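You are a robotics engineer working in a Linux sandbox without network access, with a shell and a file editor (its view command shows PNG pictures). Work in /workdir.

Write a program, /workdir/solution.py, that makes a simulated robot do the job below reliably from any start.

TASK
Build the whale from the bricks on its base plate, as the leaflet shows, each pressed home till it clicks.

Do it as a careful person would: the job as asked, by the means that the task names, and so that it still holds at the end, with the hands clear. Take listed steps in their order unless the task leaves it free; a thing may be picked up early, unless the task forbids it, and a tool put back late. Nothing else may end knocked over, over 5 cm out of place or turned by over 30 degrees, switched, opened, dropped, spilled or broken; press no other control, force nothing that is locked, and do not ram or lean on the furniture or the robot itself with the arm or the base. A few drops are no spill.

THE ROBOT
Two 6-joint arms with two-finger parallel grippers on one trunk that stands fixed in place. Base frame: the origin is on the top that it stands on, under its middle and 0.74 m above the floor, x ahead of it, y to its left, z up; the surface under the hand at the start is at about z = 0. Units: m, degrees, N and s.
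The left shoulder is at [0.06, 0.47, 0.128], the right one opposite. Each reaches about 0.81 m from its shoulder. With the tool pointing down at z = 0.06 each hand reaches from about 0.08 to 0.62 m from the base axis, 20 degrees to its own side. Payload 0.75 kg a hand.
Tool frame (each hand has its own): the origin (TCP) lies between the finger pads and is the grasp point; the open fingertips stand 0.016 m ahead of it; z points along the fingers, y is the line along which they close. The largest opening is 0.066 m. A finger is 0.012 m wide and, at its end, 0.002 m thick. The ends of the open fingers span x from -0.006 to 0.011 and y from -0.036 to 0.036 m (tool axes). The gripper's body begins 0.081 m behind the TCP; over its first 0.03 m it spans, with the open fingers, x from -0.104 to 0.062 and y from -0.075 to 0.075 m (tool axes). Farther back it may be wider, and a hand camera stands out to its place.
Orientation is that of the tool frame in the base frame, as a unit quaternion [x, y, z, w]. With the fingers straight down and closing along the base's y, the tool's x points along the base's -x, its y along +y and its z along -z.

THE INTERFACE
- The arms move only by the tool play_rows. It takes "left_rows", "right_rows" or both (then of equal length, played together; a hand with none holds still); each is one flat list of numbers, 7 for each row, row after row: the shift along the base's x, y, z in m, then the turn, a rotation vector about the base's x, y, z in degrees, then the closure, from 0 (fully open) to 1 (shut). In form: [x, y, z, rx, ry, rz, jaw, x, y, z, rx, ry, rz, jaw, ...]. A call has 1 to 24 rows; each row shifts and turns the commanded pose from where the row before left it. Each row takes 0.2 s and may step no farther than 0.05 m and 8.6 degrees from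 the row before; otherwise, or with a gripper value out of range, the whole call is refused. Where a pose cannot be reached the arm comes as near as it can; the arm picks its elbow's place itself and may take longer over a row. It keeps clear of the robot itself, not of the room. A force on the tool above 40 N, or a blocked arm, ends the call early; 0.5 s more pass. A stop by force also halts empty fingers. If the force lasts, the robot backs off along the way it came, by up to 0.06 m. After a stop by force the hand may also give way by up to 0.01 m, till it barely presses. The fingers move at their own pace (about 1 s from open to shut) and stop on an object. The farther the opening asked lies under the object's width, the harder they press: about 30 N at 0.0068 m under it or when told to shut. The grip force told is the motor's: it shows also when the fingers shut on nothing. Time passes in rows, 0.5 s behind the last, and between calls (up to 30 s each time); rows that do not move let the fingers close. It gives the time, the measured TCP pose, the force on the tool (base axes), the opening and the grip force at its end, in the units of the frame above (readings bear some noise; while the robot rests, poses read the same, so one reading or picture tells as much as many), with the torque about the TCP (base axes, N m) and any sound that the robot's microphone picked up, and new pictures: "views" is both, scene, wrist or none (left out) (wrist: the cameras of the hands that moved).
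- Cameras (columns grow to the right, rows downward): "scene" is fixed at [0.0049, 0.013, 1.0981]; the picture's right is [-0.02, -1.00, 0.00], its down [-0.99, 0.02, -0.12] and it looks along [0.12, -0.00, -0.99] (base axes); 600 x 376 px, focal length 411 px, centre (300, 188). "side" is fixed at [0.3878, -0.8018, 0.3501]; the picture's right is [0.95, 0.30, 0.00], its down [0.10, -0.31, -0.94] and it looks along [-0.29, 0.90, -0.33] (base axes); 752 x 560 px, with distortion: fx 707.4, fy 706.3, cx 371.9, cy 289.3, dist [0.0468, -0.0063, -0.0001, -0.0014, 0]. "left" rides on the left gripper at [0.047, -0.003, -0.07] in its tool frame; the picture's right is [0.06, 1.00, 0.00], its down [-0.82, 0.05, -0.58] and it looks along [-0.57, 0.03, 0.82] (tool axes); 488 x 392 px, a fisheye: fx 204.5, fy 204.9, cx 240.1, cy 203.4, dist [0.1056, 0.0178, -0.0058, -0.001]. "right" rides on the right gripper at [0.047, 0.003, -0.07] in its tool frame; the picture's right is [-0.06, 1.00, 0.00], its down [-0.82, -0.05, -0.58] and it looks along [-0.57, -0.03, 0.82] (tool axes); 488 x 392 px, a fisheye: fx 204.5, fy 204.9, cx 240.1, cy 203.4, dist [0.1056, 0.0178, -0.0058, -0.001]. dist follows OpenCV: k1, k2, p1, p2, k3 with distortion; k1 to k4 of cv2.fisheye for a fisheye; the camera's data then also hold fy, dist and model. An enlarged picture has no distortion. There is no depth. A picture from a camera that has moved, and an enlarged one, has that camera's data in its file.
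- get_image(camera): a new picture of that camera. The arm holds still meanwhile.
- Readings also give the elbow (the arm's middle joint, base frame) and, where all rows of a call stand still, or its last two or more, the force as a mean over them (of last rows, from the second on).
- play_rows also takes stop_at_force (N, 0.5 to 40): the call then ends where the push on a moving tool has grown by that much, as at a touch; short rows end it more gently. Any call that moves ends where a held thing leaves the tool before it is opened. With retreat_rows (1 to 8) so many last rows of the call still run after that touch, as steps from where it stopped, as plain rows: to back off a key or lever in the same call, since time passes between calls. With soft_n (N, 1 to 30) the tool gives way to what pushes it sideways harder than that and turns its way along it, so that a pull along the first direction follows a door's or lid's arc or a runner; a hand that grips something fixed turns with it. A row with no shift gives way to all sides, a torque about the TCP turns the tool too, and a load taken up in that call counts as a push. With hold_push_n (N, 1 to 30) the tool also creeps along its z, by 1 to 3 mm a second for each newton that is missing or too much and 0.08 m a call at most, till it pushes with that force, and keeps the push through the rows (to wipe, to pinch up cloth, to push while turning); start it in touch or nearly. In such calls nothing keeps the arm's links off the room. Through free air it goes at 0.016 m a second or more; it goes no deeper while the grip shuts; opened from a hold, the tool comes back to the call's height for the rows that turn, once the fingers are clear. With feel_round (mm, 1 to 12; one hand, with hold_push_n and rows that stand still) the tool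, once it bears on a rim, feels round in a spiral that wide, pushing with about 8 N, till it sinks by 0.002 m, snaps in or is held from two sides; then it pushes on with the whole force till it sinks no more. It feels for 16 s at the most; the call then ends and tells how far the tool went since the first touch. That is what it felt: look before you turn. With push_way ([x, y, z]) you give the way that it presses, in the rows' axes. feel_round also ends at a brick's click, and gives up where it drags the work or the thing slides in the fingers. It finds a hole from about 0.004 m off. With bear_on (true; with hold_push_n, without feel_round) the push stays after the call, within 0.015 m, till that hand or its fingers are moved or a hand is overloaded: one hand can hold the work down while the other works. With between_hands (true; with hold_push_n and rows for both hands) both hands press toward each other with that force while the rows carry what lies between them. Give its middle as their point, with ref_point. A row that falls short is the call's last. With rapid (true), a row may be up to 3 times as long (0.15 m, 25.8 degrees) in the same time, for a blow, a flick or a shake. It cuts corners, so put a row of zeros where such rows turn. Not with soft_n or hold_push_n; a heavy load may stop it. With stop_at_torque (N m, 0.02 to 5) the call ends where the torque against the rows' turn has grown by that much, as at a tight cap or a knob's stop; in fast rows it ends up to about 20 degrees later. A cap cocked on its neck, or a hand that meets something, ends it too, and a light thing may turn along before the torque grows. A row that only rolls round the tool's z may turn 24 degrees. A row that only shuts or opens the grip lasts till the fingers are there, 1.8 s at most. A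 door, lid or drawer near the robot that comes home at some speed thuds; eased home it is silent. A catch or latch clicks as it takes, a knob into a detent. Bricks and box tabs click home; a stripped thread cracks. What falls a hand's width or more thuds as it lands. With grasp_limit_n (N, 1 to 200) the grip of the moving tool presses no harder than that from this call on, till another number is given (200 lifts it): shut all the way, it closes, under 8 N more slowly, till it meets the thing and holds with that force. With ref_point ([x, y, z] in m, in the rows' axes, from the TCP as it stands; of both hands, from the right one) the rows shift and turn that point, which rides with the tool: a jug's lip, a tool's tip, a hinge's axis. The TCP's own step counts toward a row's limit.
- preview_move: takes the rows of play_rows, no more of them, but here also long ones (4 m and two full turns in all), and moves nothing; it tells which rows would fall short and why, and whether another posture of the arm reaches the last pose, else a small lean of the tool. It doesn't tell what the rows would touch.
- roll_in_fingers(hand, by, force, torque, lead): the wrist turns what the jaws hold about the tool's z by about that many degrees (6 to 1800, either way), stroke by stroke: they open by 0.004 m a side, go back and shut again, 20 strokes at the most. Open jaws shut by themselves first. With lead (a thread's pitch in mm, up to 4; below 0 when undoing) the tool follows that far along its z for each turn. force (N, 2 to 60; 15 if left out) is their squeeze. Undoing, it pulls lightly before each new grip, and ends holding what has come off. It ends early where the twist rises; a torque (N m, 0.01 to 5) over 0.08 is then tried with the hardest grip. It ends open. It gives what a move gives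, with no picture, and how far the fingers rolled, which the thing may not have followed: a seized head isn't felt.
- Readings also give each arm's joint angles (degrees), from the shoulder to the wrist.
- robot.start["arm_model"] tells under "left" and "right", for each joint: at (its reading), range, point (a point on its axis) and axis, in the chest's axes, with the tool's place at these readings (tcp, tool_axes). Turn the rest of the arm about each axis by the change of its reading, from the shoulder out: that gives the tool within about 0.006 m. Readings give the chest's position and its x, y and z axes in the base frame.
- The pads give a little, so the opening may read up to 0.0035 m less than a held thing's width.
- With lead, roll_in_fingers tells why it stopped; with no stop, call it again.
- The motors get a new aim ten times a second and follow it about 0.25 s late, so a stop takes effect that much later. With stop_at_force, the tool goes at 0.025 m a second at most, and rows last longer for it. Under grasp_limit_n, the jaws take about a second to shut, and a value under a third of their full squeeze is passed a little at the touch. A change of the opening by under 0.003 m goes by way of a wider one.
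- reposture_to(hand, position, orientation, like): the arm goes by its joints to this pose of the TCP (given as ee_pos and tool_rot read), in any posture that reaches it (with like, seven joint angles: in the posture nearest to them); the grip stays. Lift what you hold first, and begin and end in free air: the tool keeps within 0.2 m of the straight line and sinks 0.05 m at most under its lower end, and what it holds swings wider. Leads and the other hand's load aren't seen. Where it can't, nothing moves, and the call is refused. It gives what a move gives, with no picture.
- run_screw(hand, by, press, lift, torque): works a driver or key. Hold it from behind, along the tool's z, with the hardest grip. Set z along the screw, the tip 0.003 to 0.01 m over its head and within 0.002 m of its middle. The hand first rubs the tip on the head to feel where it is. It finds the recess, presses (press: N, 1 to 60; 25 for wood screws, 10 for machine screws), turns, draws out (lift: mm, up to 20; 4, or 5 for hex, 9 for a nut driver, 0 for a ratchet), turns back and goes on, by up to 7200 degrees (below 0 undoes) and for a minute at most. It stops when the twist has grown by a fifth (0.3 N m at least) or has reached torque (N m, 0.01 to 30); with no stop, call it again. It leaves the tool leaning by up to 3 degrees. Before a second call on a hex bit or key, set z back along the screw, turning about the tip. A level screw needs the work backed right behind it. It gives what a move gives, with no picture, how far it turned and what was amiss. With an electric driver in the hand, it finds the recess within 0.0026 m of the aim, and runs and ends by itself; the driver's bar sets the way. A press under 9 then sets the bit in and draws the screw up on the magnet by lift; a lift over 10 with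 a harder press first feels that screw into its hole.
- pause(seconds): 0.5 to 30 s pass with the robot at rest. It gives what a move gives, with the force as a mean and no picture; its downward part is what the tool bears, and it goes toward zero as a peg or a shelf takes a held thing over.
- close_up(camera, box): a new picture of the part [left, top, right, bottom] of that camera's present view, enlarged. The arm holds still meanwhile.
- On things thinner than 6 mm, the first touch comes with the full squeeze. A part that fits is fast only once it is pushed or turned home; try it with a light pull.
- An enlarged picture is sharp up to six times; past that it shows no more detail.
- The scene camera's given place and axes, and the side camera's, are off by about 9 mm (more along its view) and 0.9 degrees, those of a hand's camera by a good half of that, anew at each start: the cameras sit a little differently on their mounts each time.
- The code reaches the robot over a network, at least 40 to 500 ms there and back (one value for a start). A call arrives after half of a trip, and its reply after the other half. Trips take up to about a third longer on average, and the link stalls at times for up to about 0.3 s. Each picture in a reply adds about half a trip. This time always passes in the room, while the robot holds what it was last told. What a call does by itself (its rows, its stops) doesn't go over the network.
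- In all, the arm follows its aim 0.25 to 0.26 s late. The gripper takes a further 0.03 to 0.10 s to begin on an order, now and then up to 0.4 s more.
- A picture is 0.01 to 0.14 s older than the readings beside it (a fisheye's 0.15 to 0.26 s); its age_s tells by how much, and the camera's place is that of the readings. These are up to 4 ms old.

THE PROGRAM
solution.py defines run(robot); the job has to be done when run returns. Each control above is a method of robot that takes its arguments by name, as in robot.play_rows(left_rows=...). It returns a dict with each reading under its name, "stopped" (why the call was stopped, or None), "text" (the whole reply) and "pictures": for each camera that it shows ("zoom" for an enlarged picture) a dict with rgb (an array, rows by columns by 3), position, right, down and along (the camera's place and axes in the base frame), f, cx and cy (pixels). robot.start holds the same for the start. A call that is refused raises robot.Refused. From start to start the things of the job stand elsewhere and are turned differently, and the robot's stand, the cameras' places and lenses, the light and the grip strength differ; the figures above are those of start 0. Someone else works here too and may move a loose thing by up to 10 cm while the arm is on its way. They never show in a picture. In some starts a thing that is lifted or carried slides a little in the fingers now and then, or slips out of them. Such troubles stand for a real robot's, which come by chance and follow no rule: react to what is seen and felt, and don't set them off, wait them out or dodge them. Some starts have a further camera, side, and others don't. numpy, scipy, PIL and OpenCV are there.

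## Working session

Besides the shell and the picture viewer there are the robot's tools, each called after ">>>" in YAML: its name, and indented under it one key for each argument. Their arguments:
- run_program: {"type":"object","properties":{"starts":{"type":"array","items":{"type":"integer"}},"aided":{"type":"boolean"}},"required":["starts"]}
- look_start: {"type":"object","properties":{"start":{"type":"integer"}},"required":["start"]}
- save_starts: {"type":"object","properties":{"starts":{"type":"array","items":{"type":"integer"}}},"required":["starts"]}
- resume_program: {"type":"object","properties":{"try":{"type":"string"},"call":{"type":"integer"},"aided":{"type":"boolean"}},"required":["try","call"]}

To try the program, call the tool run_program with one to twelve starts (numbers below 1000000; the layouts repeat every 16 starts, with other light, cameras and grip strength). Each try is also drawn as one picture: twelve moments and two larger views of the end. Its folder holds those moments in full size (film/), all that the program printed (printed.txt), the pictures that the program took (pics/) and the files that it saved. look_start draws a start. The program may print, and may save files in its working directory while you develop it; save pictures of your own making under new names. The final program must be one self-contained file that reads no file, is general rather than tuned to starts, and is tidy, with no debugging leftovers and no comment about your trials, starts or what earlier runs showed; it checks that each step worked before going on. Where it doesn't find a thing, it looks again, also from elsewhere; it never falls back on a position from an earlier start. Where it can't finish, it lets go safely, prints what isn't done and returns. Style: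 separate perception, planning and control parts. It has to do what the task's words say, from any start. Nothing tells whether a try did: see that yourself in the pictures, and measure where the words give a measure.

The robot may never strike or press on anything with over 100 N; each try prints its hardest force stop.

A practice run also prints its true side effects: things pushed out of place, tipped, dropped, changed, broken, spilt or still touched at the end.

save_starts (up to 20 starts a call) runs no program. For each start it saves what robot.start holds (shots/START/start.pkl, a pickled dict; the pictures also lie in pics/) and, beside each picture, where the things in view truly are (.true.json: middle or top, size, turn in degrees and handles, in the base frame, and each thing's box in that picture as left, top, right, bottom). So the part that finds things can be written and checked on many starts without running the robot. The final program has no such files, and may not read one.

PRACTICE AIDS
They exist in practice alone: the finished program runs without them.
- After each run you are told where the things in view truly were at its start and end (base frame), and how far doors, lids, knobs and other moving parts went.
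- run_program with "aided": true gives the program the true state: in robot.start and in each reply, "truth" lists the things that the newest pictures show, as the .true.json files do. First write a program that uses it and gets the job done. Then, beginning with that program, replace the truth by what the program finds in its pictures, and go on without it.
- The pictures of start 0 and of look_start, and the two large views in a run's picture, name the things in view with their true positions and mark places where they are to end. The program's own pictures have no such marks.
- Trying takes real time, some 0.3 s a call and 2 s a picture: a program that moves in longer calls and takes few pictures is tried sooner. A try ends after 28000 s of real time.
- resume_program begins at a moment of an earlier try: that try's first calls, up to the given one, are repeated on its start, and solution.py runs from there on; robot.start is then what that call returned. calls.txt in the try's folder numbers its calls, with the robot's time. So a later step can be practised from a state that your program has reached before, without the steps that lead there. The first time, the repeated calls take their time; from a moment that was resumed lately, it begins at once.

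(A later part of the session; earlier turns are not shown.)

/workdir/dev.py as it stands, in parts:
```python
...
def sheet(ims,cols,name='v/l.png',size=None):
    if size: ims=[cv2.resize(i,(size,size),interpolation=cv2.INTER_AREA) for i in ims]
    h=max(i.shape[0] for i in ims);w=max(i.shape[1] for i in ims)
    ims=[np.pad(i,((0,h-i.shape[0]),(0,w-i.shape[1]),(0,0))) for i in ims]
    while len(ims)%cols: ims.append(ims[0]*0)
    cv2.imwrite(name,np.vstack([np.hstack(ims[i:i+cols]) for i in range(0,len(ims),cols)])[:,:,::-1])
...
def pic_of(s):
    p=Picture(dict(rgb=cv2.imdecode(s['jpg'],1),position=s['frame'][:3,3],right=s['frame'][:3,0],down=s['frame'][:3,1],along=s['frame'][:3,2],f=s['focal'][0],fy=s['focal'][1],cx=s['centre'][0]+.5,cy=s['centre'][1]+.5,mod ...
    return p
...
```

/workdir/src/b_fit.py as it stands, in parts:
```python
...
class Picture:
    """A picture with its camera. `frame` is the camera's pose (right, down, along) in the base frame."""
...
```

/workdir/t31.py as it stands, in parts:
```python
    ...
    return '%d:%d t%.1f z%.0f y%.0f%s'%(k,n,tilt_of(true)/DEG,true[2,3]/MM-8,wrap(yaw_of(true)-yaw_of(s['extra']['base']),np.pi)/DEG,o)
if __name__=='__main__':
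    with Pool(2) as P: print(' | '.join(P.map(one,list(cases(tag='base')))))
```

```bash
cd /workdir && grep -n "DBG\|STATE\|log(\|shot(" solution.py | cut -c1-110
```

```text
377:            tone = np.log(cv2.GaussianBlur(self.rgb.astype(np.float32), (0, 0), blur) + 12)
466:    tone = np.log(cv2.GaussianBlur(image.astype(np.float32), (0, 0), 0.8) + 12)
685:# Colours as log(red/green), log(blue/green) and log brightness, each relative to the wood and the board.
721:        tone = np.log(cv2.GaussianBlur(sample(picture.rgb, pixels).astype(np.float32), (0, 0), 1.0) + 6)
```

>>> run_program:
  starts: [82,83,86,87,89,90,91,92,93,94,95,96]

```text
start 82: the program ran to its end; ended at 630 s after 319 calls; force stops 0; side effects: none; picture: runs/030_start82/film.png
truly, at the start (base frame, m): light green base plate middle [0.304, 0.008, 0.013], turned 174.0 degrees; white two-by-four brick middle [0.121, 0.157, 0.012], turned 130.0 degrees; white two-by-three brick middle [0.358, 0.122, 0.02], turned 169.0 degrees; grey two-by-six building plate middle [0.14, -0.087, 0.005], turned -146.0 degrees; red two-by-two building plate middle [0.18, 0.003, 0.005], turned -161.0 degrees; blue two-by-four building plate middle [0.364, 0.479, 0.005], turned 8.0 degrees; blue two-by-four brick middle [0.092, -0.245, 0.012], turned -120.0 degrees; blue two-by-two sloped brick middle [0.169, 0.373, 0.012], turned -115.0 degrees; blue two-by-two brick middle [0.317, -0.313, 0.02], turned 30.0 degrees; grey two-by-four building plate middle [0.268, 0.155, 0.013], turned -155.0 degrees; blue two-by-two sloped brick middle [0.405, 0.371, 0.02], turned -152.0 degrees; light blue round brick middle [0.414, 0.186, 0.02], turned -172.0 degrees; white round plate middle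 [0.405, -0.291, 0.013], turned 135.0 degrees; building board middle [0.335, 0.02, 0.007], turned -90.0 degrees; whale leaflet middle [0.599, 0.012, 0.133], turned -92.0 degrees
truly, at the end (base frame, m): light green base plate middle [0.298, 0.015, 0.013], turned 175.0 degrees; white two-by-four brick middle [0.267, 0.018, 0.026], turned 175.0 degrees; white two-by-three brick middle [0.322, 0.012, 0.026], turned 174.0 degrees; grey two-by-six building plate middle [0.282, 0.016, 0.039], turned -95.0 degrees; red two-by-two building plate middle [0.251, 0.019, 0.039], turned -5.0 degrees; blue two-by-four building plate middle [0.33, 0.012, 0.039], turned -6.0 degrees; blue two-by-four brick middle [0.266, 0.018, 0.052], turned 175.0 degrees; blue two-by-two sloped brick middle [0.314, 0.013, 0.052], turned -5.0 degrees; blue two-by-two brick middle [0.346, 0.01, 0.052], turned -6.0 degrees; grey two-by-four building plate middle [0.346, 0.01, 0.065], turned 85.0 degrees; blue two-by-two sloped brick middle [0.251, 0.019, 0.071], turned 175.0 degrees; light blue round brick middle [0.282, 0.016, 0.071], turned -96.0 degrees; white round plate middle [0.282, 0.016, 0.084], turned 84.0 degrees
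The whale is built.

start 83: the program ran to its end; ended at 700 s after 335 calls; force stops 0; side effects: none; picture: runs/030_start83/film.png
truly, at the start (base frame, m): light green base plate middle [0.281, 0.034, 0.013], turned 165.0 degrees; white two-by-four brick middle [0.331, 0.247, 0.02], turned -128.0 degrees; white two-by-three brick middle [0.217, 0.252, 0.02], turned -81.0 degrees; grey two-by-six building plate middle [0.192, -0.204, 0.013], turned -83.0 degrees; red two-by-two building plate middle [0.202, -0.107, 0.013], turned -108.0 degrees; blue two-by-four building plate middle [0.275, 0.167, 0.013], turned -26.0 degrees; blue two-by-four brick middle [0.302, -0.084, 0.02], turned -81.0 degrees; blue two-by-two sloped brick middle [0.393, 0.339, 0.02], turned 162.0 degrees; blue two-by-two brick middle [0.342, 0.147, 0.02], turned 3.0 degrees; grey two-by-four building plate middle [-0.005, 0.174, 0.005], turned 119.0 degrees; blue two-by-two sloped brick middle [0.223, 0.535, 0.012], turned -113.0 degrees; light blue round brick middle [0.193, 0.188, 0.02], turned -98.0 degrees; white round plate middle [0.365, -0.23, 0.013], turned -63.0 degrees; building board middle [0.285, 0.07, 0.007], turned -90.0 degrees; whale leaflet middle [0.546, 0.051, 0.133], turned -91.0 degrees
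truly, at the end (base frame, m): light green base plate middle [0.28, 0.033, 0.013], turned 164.0 degrees; white two-by-four brick middle [0.311, 0.024, 0.026], turned -16.0 degrees; white two-by-three brick middle [0.257, 0.039, 0.026], turned -16.0 degrees; grey two-by-six building plate middle [0.295, 0.028, 0.039], turned -106.0 degrees; red two-by-two building plate middle [0.326, 0.019, 0.039], turned -16.0 degrees; blue two-by-four building plate middle [0.249, 0.041, 0.039], turned -16.0 degrees; blue two-by-four brick middle [0.311, 0.024, 0.052], turned -16.0 degrees; blue two-by-two sloped brick middle [0.326, 0.019, 0.071], turned -16.0 degrees; blue two-by-two brick middle [0.234, 0.046, 0.052], turned 74.0 degrees; grey two-by-four building plate middle [0.234, 0.046, 0.065], turned 74.0 degrees; blue two-by-two sloped brick middle [0.265, 0.037, 0.052], turned 164.0 degrees; light blue round brick middle [0.295, 0.028, 0.071], turned -16.0 degrees; white round plate middle [0.295, 0.028, 0.084], turned -16.0 degrees
truly, parts that move: yellow travel box left front ear turns from 90 (shut) to 0 (open) degrees: -0 at the start, -0 to -0 on the way, -0 at the end; yellow travel box front wall turns from 90 (shut) to 0 (open) degrees: 0 at the start, 0 to 0 on the way, 0 at the end; yellow travel box right front ear turns from 90 (shut) to 0 (open) degrees: -0 at the start, -0 to -0 on the way, -0 at the end
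The whale is built.

start 86: the program ran to its end; ended at 792 s after 427 calls; force stops 0; side effects: none; picture: runs/030_start86/film.png
truly, at the start (base frame, m): light green base plate middle [0.3, -0.035, 0.013], turned -132.0 degrees; white two-by-four brick middle [0.391, 0.239, 0.02], turned 85.0 degrees; white two-by-three brick middle [0.333, 0.336, 0.02], turned 39.0 degrees; grey two-by-six building plate middle [0.325, -0.334, 0.013], turned -66.0 degrees; red two-by-two building plate middle [0.113, 0.018, 0.005], turned 35.0 degrees; blue two-by-four building plate middle [0.18, 0.051, 0.013], turned -91.0 degrees; blue two-by-four brick middle [0.179, -0.347, 0.02], turned -95.0 degrees; blue two-by-two sloped brick middle [0.254, 0.437, 0.012], turned 4.0 degrees; blue two-by-two brick middle [0.253, -0.196, 0.02], turned 25.0 degrees; grey two-by-four building plate middle [0.338, 0.156, 0.013], turned 61.0 degrees; blue two-by-two sloped brick middle [0.026, 0.232, 0.012], turned -47.0 degrees; light blue round brick middle [0.035, 0.075, 0.012], turned -90.0 degrees; white round plate middle [0.38, -0.211, 0.013], turned 83.0 degrees
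truly, at the end (base frame, m): light green base plate middle [0.297, -0.038, 0.013], turned -131.0 degrees; white two-by-four brick middle [0.318, -0.014, 0.026], turned 49.0 degrees; white two-by-three brick middle [0.281, -0.057, 0.026], turned 49.0 degrees; grey two-by-six building plate middle [0.307, -0.026, 0.039], turned -41.0 degrees; red two-by-two building plate middle [0.328, -0.002, 0.039], turned 49.0 degrees; blue two-by-four building plate middle [0.276, -0.063, 0.039], turned -131.0 degrees; blue two-by-four brick middle [0.318, -0.014, 0.052], turned -131.0 degrees; blue two-by-two sloped brick middle [0.286, -0.051, 0.052], turned -131.0 degrees; blue two-by-two brick middle [0.265, -0.075, 0.052], turned 49.0 degrees; grey two-by-four building plate middle [0.265, -0.075, 0.065], turned 139.0 degrees; blue two-by-two sloped brick middle [0.328, -0.002, 0.071], turned 49.0 degrees; light blue round brick middle [0.307, -0.027, 0.071], turned 139.0 degrees; white round plate middle [0.307, -0.027, 0.084], turned 49.0 degrees
Setback: the right arm was stopped: stopped in row 7 (right hand): the held thing left the tool; the commanded pose is now the measured one
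The whale is built.

start 87: the program ran to its end; ended at 798 s after 416 calls; force stops 0; side effects: none; picture: runs/030_start87/film.png
truly, at the start (base frame, m): light green base plate middle [0.309, -0.037, 0.013], turned 103.0 degrees; white two-by-four brick middle [0.341, 0.301, 0.02], turned 31.0 degrees; white two-by-three brick middle [0.431, 0.136, 0.02], turned 71.0 degrees; grey two-by-six building plate middle [0.4, -0.283, 0.013], turned 158.0 degrees; red two-by-two building plate middle [0.178, 0.078, 0.005], turned 94.0 degrees; blue two-by-four building plate middle [0.254, 0.105, 0.013], turned -139.0 degrees; blue two-by-four brick middle [0.438, -0.173, 0.02], turned 73.0 degrees; blue two-by-two sloped brick middle [0.375, 0.489, 0.012], turned 42.0 degrees; blue two-by-two brick middle [0.092, -0.106, 0.012], turned -175.0 degrees; grey two-by-four building plate middle [0.027, 0.155, 0.005], turned -143.0 degrees; blue two-by-two sloped brick middle [0.142, 0.209, 0.012], turned -59.0 degrees; light blue round brick middle [0.32, 0.181, 0.02], turned 54.0 degrees; white round plate middle [0.222, -0.326, 0.013], turned 162.0 degrees; building board middle [0.335, 0.02, 0.007], turned -90.0 degrees; whale leaflet middle [0.607, 0.001, 0.133], turned -93.0 degrees
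truly, at the end (base frame, m): light green base plate middle [0.307, -0.03, 0.013], turned 105.0 degrees; white two-by-four brick middle [0.299, 0.001, 0.026], turned -75.0 degrees; white two-by-three brick middle [0.313, -0.053, 0.026], turned 105.0 degrees; grey two-by-six building plate middle [0.303, -0.015, 0.039], turned -165.0 degrees; red two-by-two building plate middle [0.295, 0.016, 0.039], turned 15.0 degrees; blue two-by-four building plate middle [0.315, -0.061, 0.039], turned -75.0 degrees; blue two-by-four brick middle [0.299, 0.001, 0.052], turned 105.0 degrees; blue two-by-two sloped brick middle [0.311, -0.046, 0.052], turned -75.0 degrees; blue two-by-two brick middle [0.319, -0.077, 0.052], turned -165.0 degrees; grey two-by-four building plate middle [0.319, -0.077, 0.064], turned -165.0 degrees; blue two-by-two sloped brick middle [0.295, 0.016, 0.071], turned 105.0 degrees; light blue round brick middle [0.303, -0.015, 0.071], turned 15.0 degrees; white round plate middle [0.303, -0.015, 0.084], turned -75.0 degrees
Setback: the blue 2x4 plate is no longer where it was
The whale is built.

start 89: the program ran to its end; ended at 842 s after 381 calls; force stops 0; side effects: none; picture: runs/030_start89/film.png
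truly, at the start (base frame, m): light green base plate middle [0.368, 0.058, 0.013], turned -29.0 degrees; white two-by-four brick middle [0.239, 0.484, 0.012], turned 5.0 degrees; white two-by-three brick middle [0.234, 0.244, 0.02], turned 155.0 degrees; grey two-by-six building plate middle [0.404, -0.185, 0.013], turned 12.0 degrees; red two-by-two building plate middle [0.423, -0.109, 0.013], turned -21.0 degrees; blue two-by-four building plate middle [0.488, 0.469, 0.005], turned -167.0 degrees; blue two-by-four brick middle [0.31, -0.102, 0.02], turned -20.0 degrees; blue two-by-two sloped brick middle [0.403, 0.371, 0.02], turned -48.0 degrees; blue two-by-two brick middle [0.358, -0.335, 0.02], turned 13.0 degrees; grey two-by-four building plate middle [0.32, 0.361, 0.013], turned 143.0 degrees; blue two-by-two sloped brick middle [0.116, 0.162, 0.012], turned -23.0 degrees; light blue round brick middle [0.406, 0.207, 0.02], turned 35.0 degrees; white round plate middle [0.088, -0.125, 0.005], turned -87.0 degrees; building board middle [0.335, 0.02, 0.007], turned -90.0 degrees; whale leaflet middle [0.608, 0.043, 0.133], turned -92.0 degrees
truly, at the end (base frame, m): light green base plate middle [0.367, 0.057, 0.013], turned -28.0 degrees; white two-by-four brick middle [0.339, 0.072, 0.026], turned -28.0 degrees; white two-by-three brick middle [0.388, 0.046, 0.026], turned 152.0 degrees; grey two-by-six building plate middle [0.353, 0.065, 0.039], turned 62.0 degrees; red two-by-two building plate middle [0.325, 0.08, 0.039], turned -29.0 degrees; blue two-by-four building plate middle [0.395, 0.042, 0.039], turned 152.0 degrees; blue two-by-four brick middle [0.339, 0.072, 0.052], turned 152.0 degrees; blue two-by-two sloped brick middle [0.381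, 0.049, 0.052], turned -28.0 degrees; blue two-by-two brick middle [0.409, 0.034, 0.052], turned 152.0 degrees; grey two-by-four building plate middle [0.409, 0.034, 0.065], turned 61.0 degrees; blue two-by-two sloped brick middle [0.325, 0.08, 0.071], turned 151.0 degrees; light blue round brick middle [0.353, 0.065, 0.071], turned 62.0 degrees; white round plate middle [0.353, 0.065, 0.084], turned -28.0 degrees
The whale is built.

start 90: the program ran to its end; ended at 806 s after 393 calls; force stops 0; side effects: none; picture: runs/030_start90/film.png
truly, at the start (base frame, m): light green base plate middle [0.327, 0.107, 0.013], turned -174.0 degrees; white two-by-four brick middle [0.242, 0.02, 0.02], turned -178.0 degrees; white two-by-three brick middle [0.252, 0.466, 0.012], turned -42.0 degrees; grey two-by-six building plate middle [0.272, -0.063, 0.013], turned 3.0 degrees; red two-by-two building plate middle [0.351, -0.045, 0.013], turned -95.0 degrees; blue two-by-four building plate middle [0.357, 0.207, 0.013], turned -28.0 degrees; blue two-by-four brick middle [0.423, -0.267, 0.02], turned 5.0 degrees; blue two-by-two sloped brick middle [0.26, 0.306, 0.02], turned 105.0 degrees; blue two-by-two brick middle [0.353, -0.149, 0.02], turned -123.0 degrees; grey two-by-four building plate middle [0.419, 0.355, 0.013], turned -44.0 degrees; blue two-by-two sloped brick middle [0.385, 0.459, 0.012], turned 149.0 degrees; light blue round brick middle [0.108, 0.129, 0.012], turned 54.0 degrees; white round plate middle [0.304, -0.292, 0.013], turned -1.0 degrees; building board middle [0.339, 0.003, 0.007], turned -91.0 degrees; whale leaflet middle [0.605, 0.018, 0.133], turned -89.0 degrees
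truly, at the end (base frame, m): light green base plate middle [0.323, 0.112, 0.013], turned -174.0 degrees; white two-by-four brick middle [0.355, 0.116, 0.026], turned -174.0 degrees; white two-by-three brick middle [0.299, 0.11, 0.026], turned 6.0 degrees; grey two-by-six building plate middle [0.339, 0.114, 0.039], turned 96.0 degrees; red two-by-two building plate middle [0.371, 0.117, 0.039], turned -84.0 degrees; blue two-by-four building plate middle [0.291, 0.109, 0.039], turned 6.0 degrees; blue two-by-four brick middle [0.355, 0.116, 0.052], turned -174.0 degrees; blue two-by-two sloped brick middle [0.371, 0.117, 0.071], turned 6.0 degrees; blue two-by-two brick middle [0.275, 0.108, 0.052], turned 6.0 degrees; grey two-by-four building plate middle [0.275, 0.108, 0.065], turned -84.0 degrees; blue two-by-two sloped brick middle [0.307, 0.111, 0.052], turned -174.0 degrees; light blue round brick middle [0.339, 0.114, 0.071], turned 96.0 degrees; white round plate middle [0.339, 0.114, 0.084], turned -175.0 degrees
The whale is built.

start 91: the program ran to its end; ended at 2178 s after 597 calls; force stops 0; side effects: none; picture: runs/030_start91/film.png
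truly, at the start (base frame, m): light green base plate middle [0.373, -0.017, 0.013], turned 81.0 degrees; white two-by-four brick middle [0.227, 0.176, 0.02], turned -87.0 degrees; white two-by-three brick middle [0.085, 0.117, 0.012], turned -47.0 degrees; grey two-by-six building plate middle [0.15, -0.149, 0.005], turned 145.0 degrees; red two-by-two building plate middle [0.259, 0.089, 0.013], turned 172.0 degrees; blue two-by-four building plate middle [0.215, 0.495, 0.005], turned -110.0 degrees; blue two-by-four brick middle [0.142, -0.036, 0.012], turned -22.0 degrees; blue two-by-two sloped brick middle [0.428, 0.491, 0.012], turned 25.0 degrees; blue two-by-two brick middle [0.344, -0.333, 0.02], turned -139.0 degrees; grey two-by-four building plate middle [0.319, 0.368, 0.013], turned -105.0 degrees; blue two-by-two sloped brick middle [0.299, 0.269, 0.02], turned 97.0 degrees; light blue round brick middle [0.391, 0.147, 0.02], turned 121.0 degrees; white round plate middle [0.386, -0.24, 0.013], turned -52.0 degrees; building board middle [0.335, 0.02, 0.007], turned -90.0 degrees; whale leaflet middle [0.603, 0.027, 0.133], turned -87.0 degrees
truly, at the end (base frame, m): light green base plate middle [0.375, -0.016, 0.013], turned 82.0 degrees; white two-by-four brick middle [0.37, -0.048, 0.026], turned -98.0 degrees; white two-by-three brick middle [0.378, 0.008, 0.026], turned -98.0 degrees; grey two-by-six building plate middle [0.372, -0.032, 0.039], turned -8.0 degrees; red two-by-two building plate middle [0.259, 0.089, 0.013], turned 172.0 degrees; blue two-by-four building plate middle [0.183, 0.417, 0.015], turned -155.0 degrees; blue two-by-four brick middle [0.142, -0.036, 0.012], turned -22.0 degrees; blue two-by-two sloped brick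 middle [0.428, 0.491, 0.012], turned 25.0 degrees; blue two-by-two brick middle [0.344, -0.333, 0.02], turned -139.0 degrees; grey two-by-four building plate middle [0.319, 0.368, 0.013], turned -105.0 degrees; blue two-by-two sloped brick middle [0.299, 0.269, 0.02], turned 97.0 degrees; light blue round brick middle [0.391, 0.147, 0.02], turned 121.0 degrees; white round plate middle [0.386, -0.24, 0.013], turned -52.0 degrees
Setback: the left arm was stopped: stopped in row 14 (left hand): the held thing left the tool; the commanded pose is now the measured one
Setback: no blue 2x4 plate is to be found
Setback: no blue 2x4 plate is to be found
Setback: no blue 2x4 plate is to be found
Setback: no blue 2x4 plate is to be found
Setback: no blue 2x4 plate is to be found
Setback: no blue 2x4 plate is to be found
Setback: no blue 2x4 plate is to be found
Not placed: blue 2x4 plate, red 2x2 plate, blue 2x4 brick, blue sloped brick, blue 2x2 brick, grey 2x4 plate, blue sloped brick, light blue round brick, white round plate

start 92: the program ran to its end; ended at 1471 s after 597 calls; force stops 0; side effects: none; picture: runs/030_start92/film.png
truly, at the start (base frame, m): light green base plate middle [0.356, 0.009, 0.013], turned -84.0 degrees; white two-by-four brick middle [0.348, 0.184, 0.02], turned -51.0 degrees; white two-by-three brick middle [0.241, 0.358, 0.02], turned -108.0 degrees; grey two-by-six building plate middle [0.161, 0.004, 0.005], turned 74.0 degrees; red two-by-two building plate middle [0.128, 0.118, 0.005], turned 36.0 degrees; blue two-by-four building plate middle [0.26, 0.282, 0.013], turned -78.0 degrees; blue two-by-four brick middle [0.45, -0.11, 0.02], turned 77.0 degrees; blue two-by-two sloped brick middle [0.363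, 0.428, 0.02], turned 69.0 degrees; blue two-by-two brick middle [0.425, -0.188, 0.02], turned 85.0 degrees; grey two-by-four building plate middle [0.07, 0.23, 0.005], turned 41.0 degrees; blue two-by-two sloped brick middle [0.153, 0.19, 0.012], turned -68.0 degrees; light blue round brick middle [0.417, 0.223, 0.02], turned 134.0 degrees; white round plate middle [0.213, -0.165, 0.015], turned 41.0 degrees; building board middle [0.342, 0.054, 0.007], turned -89.0 degrees; whale leaflet middle [0.612, 0.09, 0.133], turned -87.0 degrees
truly, at the end (base frame, m): light green base plate middle [0.357, 0.008, 0.013], turned -85.0 degrees; white two-by-four brick middle [0.354, 0.04, 0.026], turned -85.0 degrees; white two-by-three brick middle [0.36, -0.016, 0.026], turned -85.0 degrees; grey two-by-six building plate middle [0.356, 0.024, 0.039], turned -174.0 degrees; red two-by-two building plate middle [0.128, 0.118, 0.005], turned 36.0 degrees; blue two-by-four building plate middle [0.149, 0.069, 0.005], turned -90.0 degrees; blue two-by-four brick middle [0.45, -0.11, 0.02], turned 77.0 degrees; blue two-by-two sloped brick middle [0.363, 0.428, 0.02], turned 69.0 degrees; blue two-by-two brick middle [0.425, -0.188, 0.02], turned 85.0 degrees; grey two-by-four building plate middle [0.07, 0.23, 0.005], turned 41.0 degrees; blue two-by-two sloped brick middle [0.153, 0.19, 0.012], turned -68.0 degrees; light blue round brick middle [0.417, 0.223, 0.02], turned 134.0 degrees; white round plate middle [0.213, -0.165, 0.015], turned 41.0 degrees
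Setback: the left arm was stopped: stopped in row 14 (left hand): the held thing left the tool; the commanded pose is now the measured one
Setback: no blue 2x4 plate can be taken
Setback: no blue 2x4 plate can be taken
Setback: no blue 2x4 plate can be taken
Setback: no blue 2x4 plate can be taken
Setback: no blue 2x4 plate can be taken
Setback: no blue 2x4 plate can be taken
Setback: no blue 2x4 plate can be taken
Not placed: blue 2x4 plate, red 2x2 plate, blue 2x4 brick, blue sloped brick, blue 2x2 brick, grey 2x4 plate, blue sloped brick, light blue round brick, white round plate

start 93: the program ran to its end; ended at 844 s after 426 calls; force stops 0; side effects: none; picture: runs/030_start93/film.png
truly, at the start (base frame, m): light green base plate middle [0.326, -0.146, 0.013], turned 87.0 degrees; white two-by-four brick middle [0.09, 0.16, 0.012], turned 74.0 degrees; white two-by-three brick middle [0.318, 0.274, 0.02], turned -151.0 degrees; grey two-by-six building plate middle [0.124, -0.235, 0.005], turned 104.0 degrees; red two-by-two building plate middle [0.387, -0.349, 0.013], turned -89.0 degrees; blue two-by-four building plate middle [0.382, 0.41, 0.005], turned -109.0 degrees; blue two-by-four brick middle [0.308, -0.41, 0.02], turned -138.0 degrees; blue two-by-two sloped brick middle [0.261, 0.379, 0.012], turned 46.0 degrees; blue two-by-two brick middle [0.228, -0.038, 0.02], turned -88.0 degrees; grey two-by-four building plate middle [0.393, -0.016, 0.013], turned 64.0 degrees; blue two-by-two sloped brick middle [0.306, 0.215, 0.02], turned -100.0 degrees; light blue round brick middle [0.261, 0.136, 0.02], turned 32.0 degrees; white round plate middle [0.231, -0.435, 0.013], turned 79.0 degrees; building board middle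 [0.335, -0.08, 0.007], turned -90.0 degrees
truly, at the end (base frame, m): light green base plate middle [0.324, -0.148, 0.013], turned 88.0 degrees; white two-by-four brick middle [0.326, -0.116, 0.026], turned 88.0 degrees; white two-by-three brick middle [0.323, -0.172, 0.026], turned 88.0 degrees; grey two-by-six building plate middle [0.325, -0.132, 0.039], turned -2.0 degrees; red two-by-two building plate middle [0.326, -0.1, 0.039], turned -2.0 degrees; blue two-by-four building plate middle [0.323, -0.18, 0.039], turned 88.0 degrees; blue two-by-four brick middle [0.326, -0.116, 0.052], turned -92.0 degrees; blue two-by-two sloped brick middle [0.324, -0.164, 0.052], turned -92.0 degrees; blue two-by-two brick middle [0.323, -0.196, 0.052], turned -92.0 degrees; grey two-by-four building plate middle [0.323, -0.196, 0.064], turned -2.0 degrees; blue two-by-two sloped brick middle [0.326, -0.1, 0.071], turned 88.0 degrees; light blue round brick middle [0.325, -0.132, 0.071], turned -2.0 degrees; white round plate middle [0.325, -0.132, 0.084], turned 178.0 degrees
The whale is built.

start 94: the program ran to its end; ended at 702 s after 372 calls; force stops 0; side effects: none; picture: runs/030_start94/film.png
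truly, at the start (base frame, m): light green base plate middle [0.4, -0.047, 0.013], turned 94.0 degrees; white two-by-four brick middle [0.325, 0.157, 0.02], turned 8.0 degrees; white two-by-three brick middle [0.068, 0.148, 0.012], turned -121.0 degrees; grey two-by-six building plate middle [0.409, -0.246, 0.013], turned -113.0 degrees; red two-by-two building plate middle [0.351, -0.344, 0.013], turned -36.0 degrees; blue two-by-four building plate middle [0.432, 0.095, 0.013], turned 117.0 degrees; blue two-by-four brick middle [0.231, -0.243, 0.02], turned 105.0 degrees; blue two-by-two sloped brick middle [0.42, 0.183, 0.02], turned -69.0 degrees; blue two-by-two brick middle [0.169, 0.033, 0.012], turned 91.0 degrees; grey two-by-four building plate middle [0.144, 0.26, 0.005], turned 54.0 degrees; blue two-by-two sloped brick middle [0.243, -0.024, 0.02], turned 140.0 degrees; light blue round brick middle [0.329, 0.475, 0.012], turned 22.0 degrees; white round plate middle [0.312, -0.155, 0.013], turned 53.0 degrees; building board middle [0.335, 0.02, 0.007], turned -90.0 degrees; whale leaflet middle [0.606, 0.043, 0.133], turned -89.0 degrees
truly, at the end (base frame, m): light green base plate middle [0.324, -0.016, 0.013], turned 94.0 degrees; white two-by-four brick middle [0.326, -0.048, 0.026], turned -86.0 degrees; white two-by-three brick middle [0.322, 0.008, 0.026], turned -85.0 degrees; grey two-by-six building plate middle [0.325, -0.032, 0.039], turned -176.0 degrees; red two-by-two building plate middle [0.327, -0.064, 0.039], turned 4.0 degrees; blue two-by-four building plate middle [0.321, 0.016, 0.039], turned 94.0 degrees; blue two-by-four brick middle [0.326, -0.048, 0.052], turned 94.0 degrees; blue two-by-two sloped brick middle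 [0.327, -0.064, 0.071], turned -86.0 degrees; blue two-by-two brick middle [0.32, 0.032, 0.052], turned 94.0 degrees; grey two-by-four building plate middle [0.32, 0.032, 0.065], turned -176.0 degrees; blue two-by-two sloped brick middle [0.322, 0.0, 0.052], turned 94.0 degrees; light blue round brick middle [0.325, -0.032, 0.071], turned -86.0 degrees; white round plate middle [0.325, -0.032, 0.084], turned 94.0 degrees
The whale is built.

start 95: the program ran to its end; ended at 822 s after 389 calls; force stops 0; side effects: none; picture: runs/030_start95/film.png
truly, at the start (base frame, m): light green base plate middle [0.273, 0.112, 0.013], turned -98.0 degrees; white two-by-four brick middle [0.364, 0.24, 0.02], turned 175.0 degrees; white two-by-three brick middle [0.394, 0.104, 0.02], turned 86.0 degrees; grey two-by-six building plate middle [0.264, -0.211, 0.013], turned 12.0 degrees; red two-by-two building plate middle [0.175, -0.097, 0.013], turned -54.0 degrees; blue two-by-four building plate middle [0.032, 0.169, 0.005], turned 117.0 degrees; blue two-by-four brick middle [0.18, -0.005, 0.02], turned 91.0 degrees; blue two-by-two sloped brick middle [0.326, 0.554, 0.012], turned 57.0 degrees; blue two-by-two brick middle [0.231, -0.287, 0.02], turned 36.0 degrees; grey two-by-four building plate middle [0.239, 0.244, 0.013], turned 17.0 degrees; blue two-by-two sloped brick middle [0.312, -0.054, 0.02], turned -27.0 degrees; light blue round brick middle [0.183, 0.316, 0.02], turned -168.0 degrees; white round plate middle [0.24, -0.042, 0.013], turned -178.0 degrees; building board middle [0.284, 0.069, 0.007], turned -90.0 degrees; whale leaflet middle [0.539, 0.069, 0.133], turned -91.0 degrees
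truly, at the end (base frame, m): light green base plate middle [0.268, 0.118, 0.013], turned -98.0 degrees; white two-by-four brick middle [0.264, 0.087, 0.026], turned -98.0 degrees; white two-by-three brick middle [0.272, 0.142, 0.026], turned 82.0 degrees; grey two-by-six building plate middle [0.266, 0.103, 0.039], turned 172.0 degrees; red two-by-two building plate middle [0.261, 0.071, 0.039], turned -98.0 degrees; blue two-by-four building plate middle [0.273, 0.15, 0.039], turned 82.0 degrees; blue two-by-four brick middle [0.264, 0.087, 0.052], turned 82.0 degrees; blue two-by-two sloped brick middle [0.262, 0.071, 0.071], turned -98.0 degrees; blue two-by-two brick middle [0.275, 0.166, 0.052], turned -8.0 degrees; grey two-by-four building plate middle [0.275, 0.166, 0.064], turned -8.0 degrees; blue two-by-two sloped brick middle [0.271, 0.134, 0.052], turned 81.0 degrees; light blue round brick middle [0.266, 0.103, 0.071], turned 172.0 degrees; white round plate middle [0.266, 0.103, 0.084], turned 172.0 degrees
The whale is built.

start 96: the program ran to its end; ended at 813 s after 356 calls; force stops 0; side effects: none; picture: runs/030_start96/film.png
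truly, at the start (base frame, m): light green base plate middle [0.243, 0.08, 0.013], turned -110.0 degrees; white two-by-four brick middle [0.048, 0.12, 0.012], turned -106.0 degrees; white two-by-three brick middle [0.362, 0.142, 0.02], turned 29.0 degrees; grey two-by-six building plate middle [0.086, -0.153, 0.005], turned -95.0 degrees; red two-by-two building plate middle [0.339, -0.309, 0.013], turned -118.0 degrees; blue two-by-four building plate middle [-0.009, 0.251, 0.005], turned -97.0 degrees; blue two-by-four brick middle [0.364, -0.056, 0.02], turned 171.0 degrees; blue two-by-two sloped brick middle [0.227, 0.47, 0.012], turned -90.0 degrees; blue two-by-two brick middle [0.184, -0.264, 0.02], turned -56.0 degrees; grey two-by-four building plate middle [0.218, 0.29, 0.013], turned -92.0 degrees; blue two-by-two sloped brick middle [0.374, 0.296, 0.02], turned -88.0 degrees; light blue round brick middle [0.062, 0.198, 0.012], turned -91.0 degrees; white round plate middle [0.118, -0.012, 0.005], turned 130.0 degrees; building board middle [0.285, 0.02, 0.007], turned -90.0 degrees; whale leaflet middle [0.557, 0.018, 0.133], turned -89.0 degrees
truly, at the end (base frame, m): light green base plate middle [0.243, 0.079, 0.013], turned -109.0 degrees; white two-by-three brick middle [0.251, 0.101, 0.026], turned 71.0 degrees; grey two-by-six building plate middle [0.238, 0.063, 0.039], turned -19.0 degrees; blue two-by-four building plate middle [0.254, 0.109, 0.039], turned -109.0 degrees; blue two-by-four brick middle [0.232, 0.048, 0.052], turned 71.0 degrees; blue two-by-two sloped brick middle [0.248, 0.094, 0.052], turned 71.0 degrees; blue two-by-two brick middle [0.259, 0.124, 0.052], turned -19.0 degrees; grey two-by-four building plate middle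 [0.259, 0.124, 0.065], turned -19.0 degrees; blue two-by-two sloped brick middle [0.227, 0.033, 0.071], turned -109.0 degrees; light blue round brick middle [0.238, 0.063, 0.071], turned -109.0 degrees; white round plate middle [0.238, 0.063, 0.084], turned 71.0 degrees
The whale is built.
```

```bash
cd /workdir; ls runs/030_start91 runs/030_start91/film; ls runs/030_start91/pics | wc -l; ls runs/030_start91/pics | sed -n '150,160p'; for s in 91 92; do grep -n -i "stopped\|left the tool" runs/030_start$s/calls.txt | cut -c1-200; done; sed -n '150,156p' runs/030_start91/calls.txt | cut -c1-150
```

```text
runs/030_start91:
calls.txt
film
film.png
pics
printed.txt
solution.py

runs/030_start91/film:
00_0s.png
01_69s.png
02_126s.png
03_200s.png
04_320s.png
05_536s.png
06_864s.png
07_1052s.png
08_1261s.png
09_1518s.png
10_1872s.png
11_2178s.png
592
207_zoom.png
208_zoom.json
208_zoom.png
209_zoom.json
209_zoom.png
210_zoom.json
210_zoom.png
211_zoom.json
211_zoom.png
212_zoom.json
212_zoom.png
150 332.9 s play_rows
151 333.1 s close_up
152 338.2 s play_rows
153 342.6 s play_rows
154 342.9 s close_up
155 357.3 s play_rows
156 357.6 s close_up
```

```bash
cd /workdir && cat > rp.py <<'E'
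from dev import *
import json,sys
def run_pic(run,n):
    f=glob.glob('runs/%s/pics/%03d_*.png'%(run,n))[0];d=json.load(open(f[:-3]+'json'));d['rgb']=cv2.imread(f)[:,:,::-1]
    return Picture(d),d
def listing(run):
    C={int(l.split()[0]):l.split() for l in open('runs/%s/calls.txt'%run) if l[0].isdigit()}
    for f in sorted(glob.glob('runs/%s/pics/*.json'%run)):
        d=json.load(open(f));n=int(os.path.basename(f)[:3])
        yield n,float(C[n][1]) if n in C else -1,np.array(d['position']),d
if __name__=='__main__':
    ims=[]
    for a in sys.argv[3:]:
        r,ns=a.split(':')
        for n in ns.split(','):
            im=run_pic(r,int(n))[0].rgb.copy();im=cv2.resize(im,(int(sys.argv[1]),)*2);cv2.putText(im,n,(3,14),0,.5,(255,255,0),1);ims.append(im)
    sheet(ims,int(sys.argv[2]))
E
python3 - <<'E'
from rp import *
for run,t0,t1 in (('030_start91',270,450),('030_start92',250,400)):
    print(run,' '.join('%d@%.0f(%.0f,%.0f,%.0f)'%(n,t,*(p*1e3)) for n,t,p,d in listing(run) if t0<t<t1 and p[2]<.6))
E
cat runs/030_start91/pics/207_zoom.json | cut -c1-400 | head -5
```

```text
030_start91 122@272(377,52,115) 125@278(376,51,110) 130@285(376,51,128) 136@296(181,-169,152) 139@308(180,-177,104) 144@322(181,-177,110) 148@330(320,-20,142) 150@333(328,-23,132) 152@338(328,-22,126) 158@390(329,-21,148)
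030_start92 133@268(310,15,144) 135@268(247,323,157) 138@269(251,322,112) 142@270(248,324,118) 148@308(134,93,153) 153@319(137,24,151) 155@320(434,-192,132) 176@383(139,26,149)
{"position": [-0.0017, 0.1928, 1.0914], "right": [-0.4587, -0.8886, 0.0], "down": [-0.8495, 0.4385, -0.2935], "along": [0.2608, -0.1346, -0.956], "f": 1904.2, "cx": 600.0, "cy": -376.0, "age_s": 0.068}
```

```bash
cd /workdir && python3 - <<'E'
from rp import *
for run in ('030_start91','030_start92'):
    L=[(n,p) for n,t,p,d in listing(run)];print(len(L),L[-1][0])
    print(run,' '.join('%d(%.0f,%.0f,%.0f)'%(n,*(p*1e3)) for n,p in L if p[2]<.6 and 100<n<215))
E
```

```text
296 656
030_start91 101(357,-91,110) 107(358,-90,127) 111(45,146,156) 113(42,139,122) 117(41,140,119) 120(379,53,145) 122(377,52,115) 125(376,51,110) 130(376,51,128) 136(181,-169,152) 139(180,-177,104) 144(181,-177,110) 148(320,-20,142) 150(328,-23,132) 152(328,-22,126) 158(329,-21,148) 166(328,-21,148) 170(220,505,166) 172(219,507,114) 177(217,507,120) 182(174,379,161) 186(275,385,154) 189(385,58,164) 192(360,61,180) 195(297,22,188) 198(327,413,157)
405 638
030_start92 101(352,27,142) 104(172,49,152) 107(171,44,107) 111(170,46,108) 114(304,12,145) 116(306,17,128) 118(307,17,126) 124(308,15,149) 133(310,15,144) 135(247,323,157) 138(251,322,112) 142(248,324,118) 148(134,93,153) 153(137,24,151) 155(434,-192,132) 176(139,26,149) 197(140,24,153) 201(130,171,154)
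```

View /workdir/runs/030_start91/film/11_2178s.png

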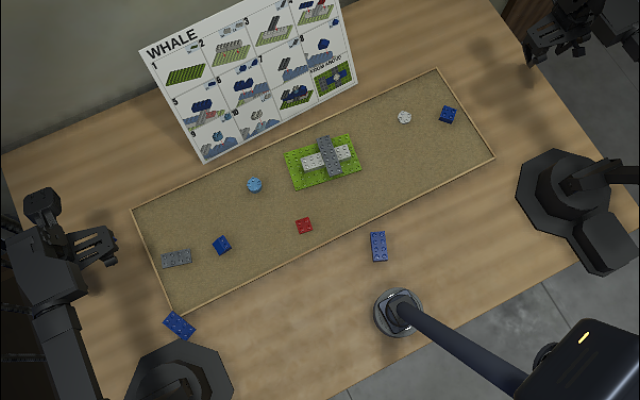

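```bash
cd /workdir && python3 rp.py 360 4 030_start91:177,182,186,198 030_start92:148,153,176,201
```

```text
(no output)
```

View /workdir/v/l.png

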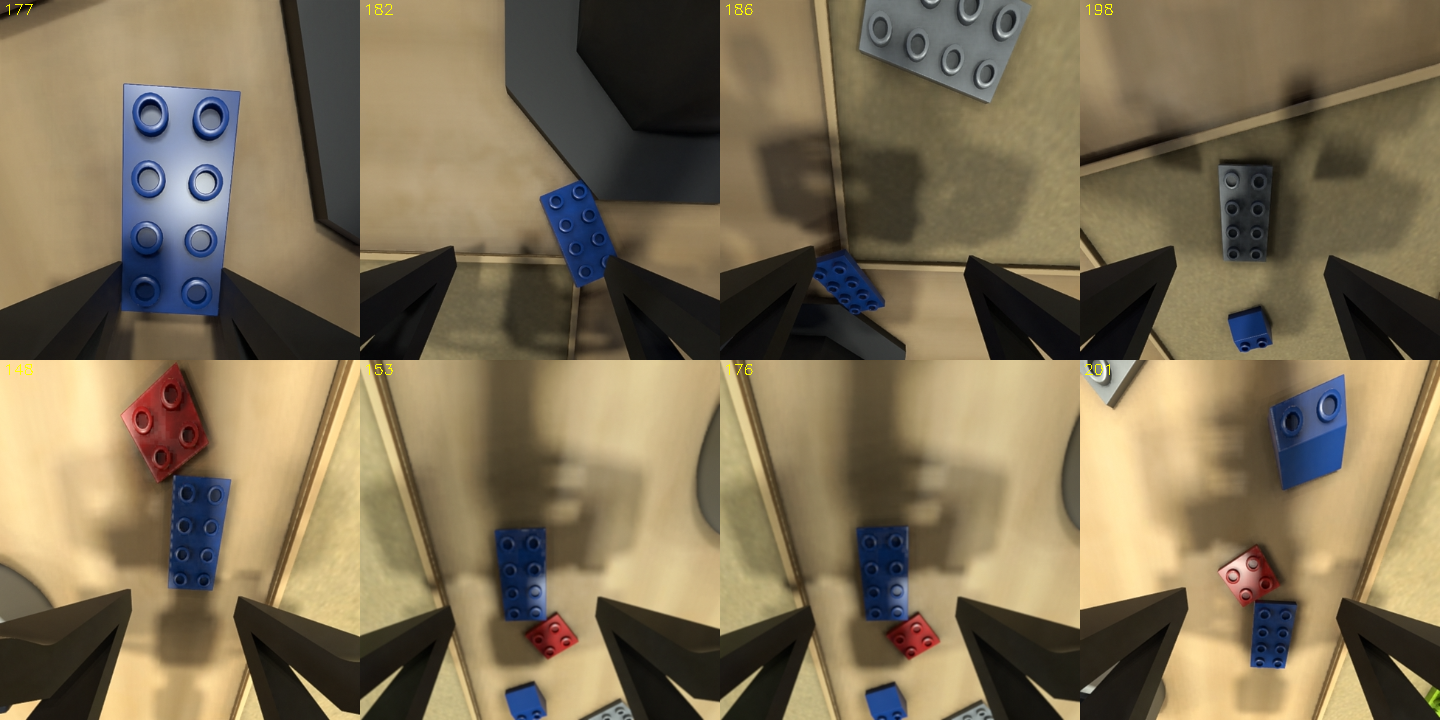

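```bash
cd /workdir && ls && wc -l src/*.py && cat rp.py && cat build.sh && ls runs 2>/dev/null | tail -5
```

```text
__pycache__
base0.py
build.sh
dev.py
e1.py
e2.py
e3.py
e4.py
e5.py
e6.py
ed.py
exp1.py
exp1b.py
kin0.py
lg.sh
lint.py
ov.py
ov0.py
ovp.py
ovx.py
pics
plot.py
rp.py
runs
shots
sol_030.py
solution.py
src
src_025
src_029
start0
t1.py
t10.py
t11.py
t12.py
t13.py
t14.py
t15.py
t16.py
t17.py
t18.py
t19.py
t2.py
t20.py
t21.py
t22.py
t23.py
t24.py
t25.py
t26.py
t27.py
t28.py
t29.py
t3.py
t30.py
t31.py
t32.py
t33.py
t34.py
t35.py
t36.py
t36_0.pkl
t36_1.pkl
t37.py
t38.py
t39.py
t4.py
t40.py
t41.py
t42.py
t5.py
t6.py
t7.py
t8.py
t9.py
v
vs.py
   332 src/a_geometry.py
   181 src/b_fit.py
   160 src/c_hand.py
   414 src/d_scan.py
   162 src/e_table.py
   471 src/f_plan.py
   269 src/g_arm.py
   212 src/h_look.py
   263 src/i_handle.py
   197 src/j_build.py
    26 src/z_debug.py
  2687 total
from dev import *
import json,sys
def run_pic(run,n):
    f=glob.glob('runs/%s/pics/%03d_*.png'%(run,n))[0];d=json.load(open(f[:-3]+'json'));d['rgb']=cv2.imread(f)[:,:,::-1]
    return Picture(d),d
def listing(run):
    C={int(l.split()[0]):l.split() for l in open('runs/%s/calls.txt'%run) if l[0].isdigit()}
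    for f in sorted(glob.glob('runs/%s/pics/*.json'%run)):
        d=json.load(open(f));n=int(os.path.basename(f)[:3])
        yield n,float(C[n][1]) if n in C else -1,np.array(d['position']),d
if __name__=='__main__':
    ims=[]
    for a in sys.argv[3:]:
        r,ns=a.split(':')
        for n in ns.split(','):
            im=run_pic(r,int(n))[0].rgb.copy();im=cv2.resize(im,(int(sys.argv[1]),)*2);cv2.putText(im,n,(3,14),0,.5,(255,255,0),1);ims.append(im)
    sheet(ims,int(sys.argv[2]))
#!/bin/bash
cd /workdir
if [ "$1" = final ]; then cat src/[a-y]_*.py | grep -v '#DBG$' > solution.py
else cat src/[a-z]_*.py $1 > solution.py; fi
python3 -m py_compile solution.py && wc -l solution.py
030_start92
030_start93
030_start94
030_start95
030_start96
```

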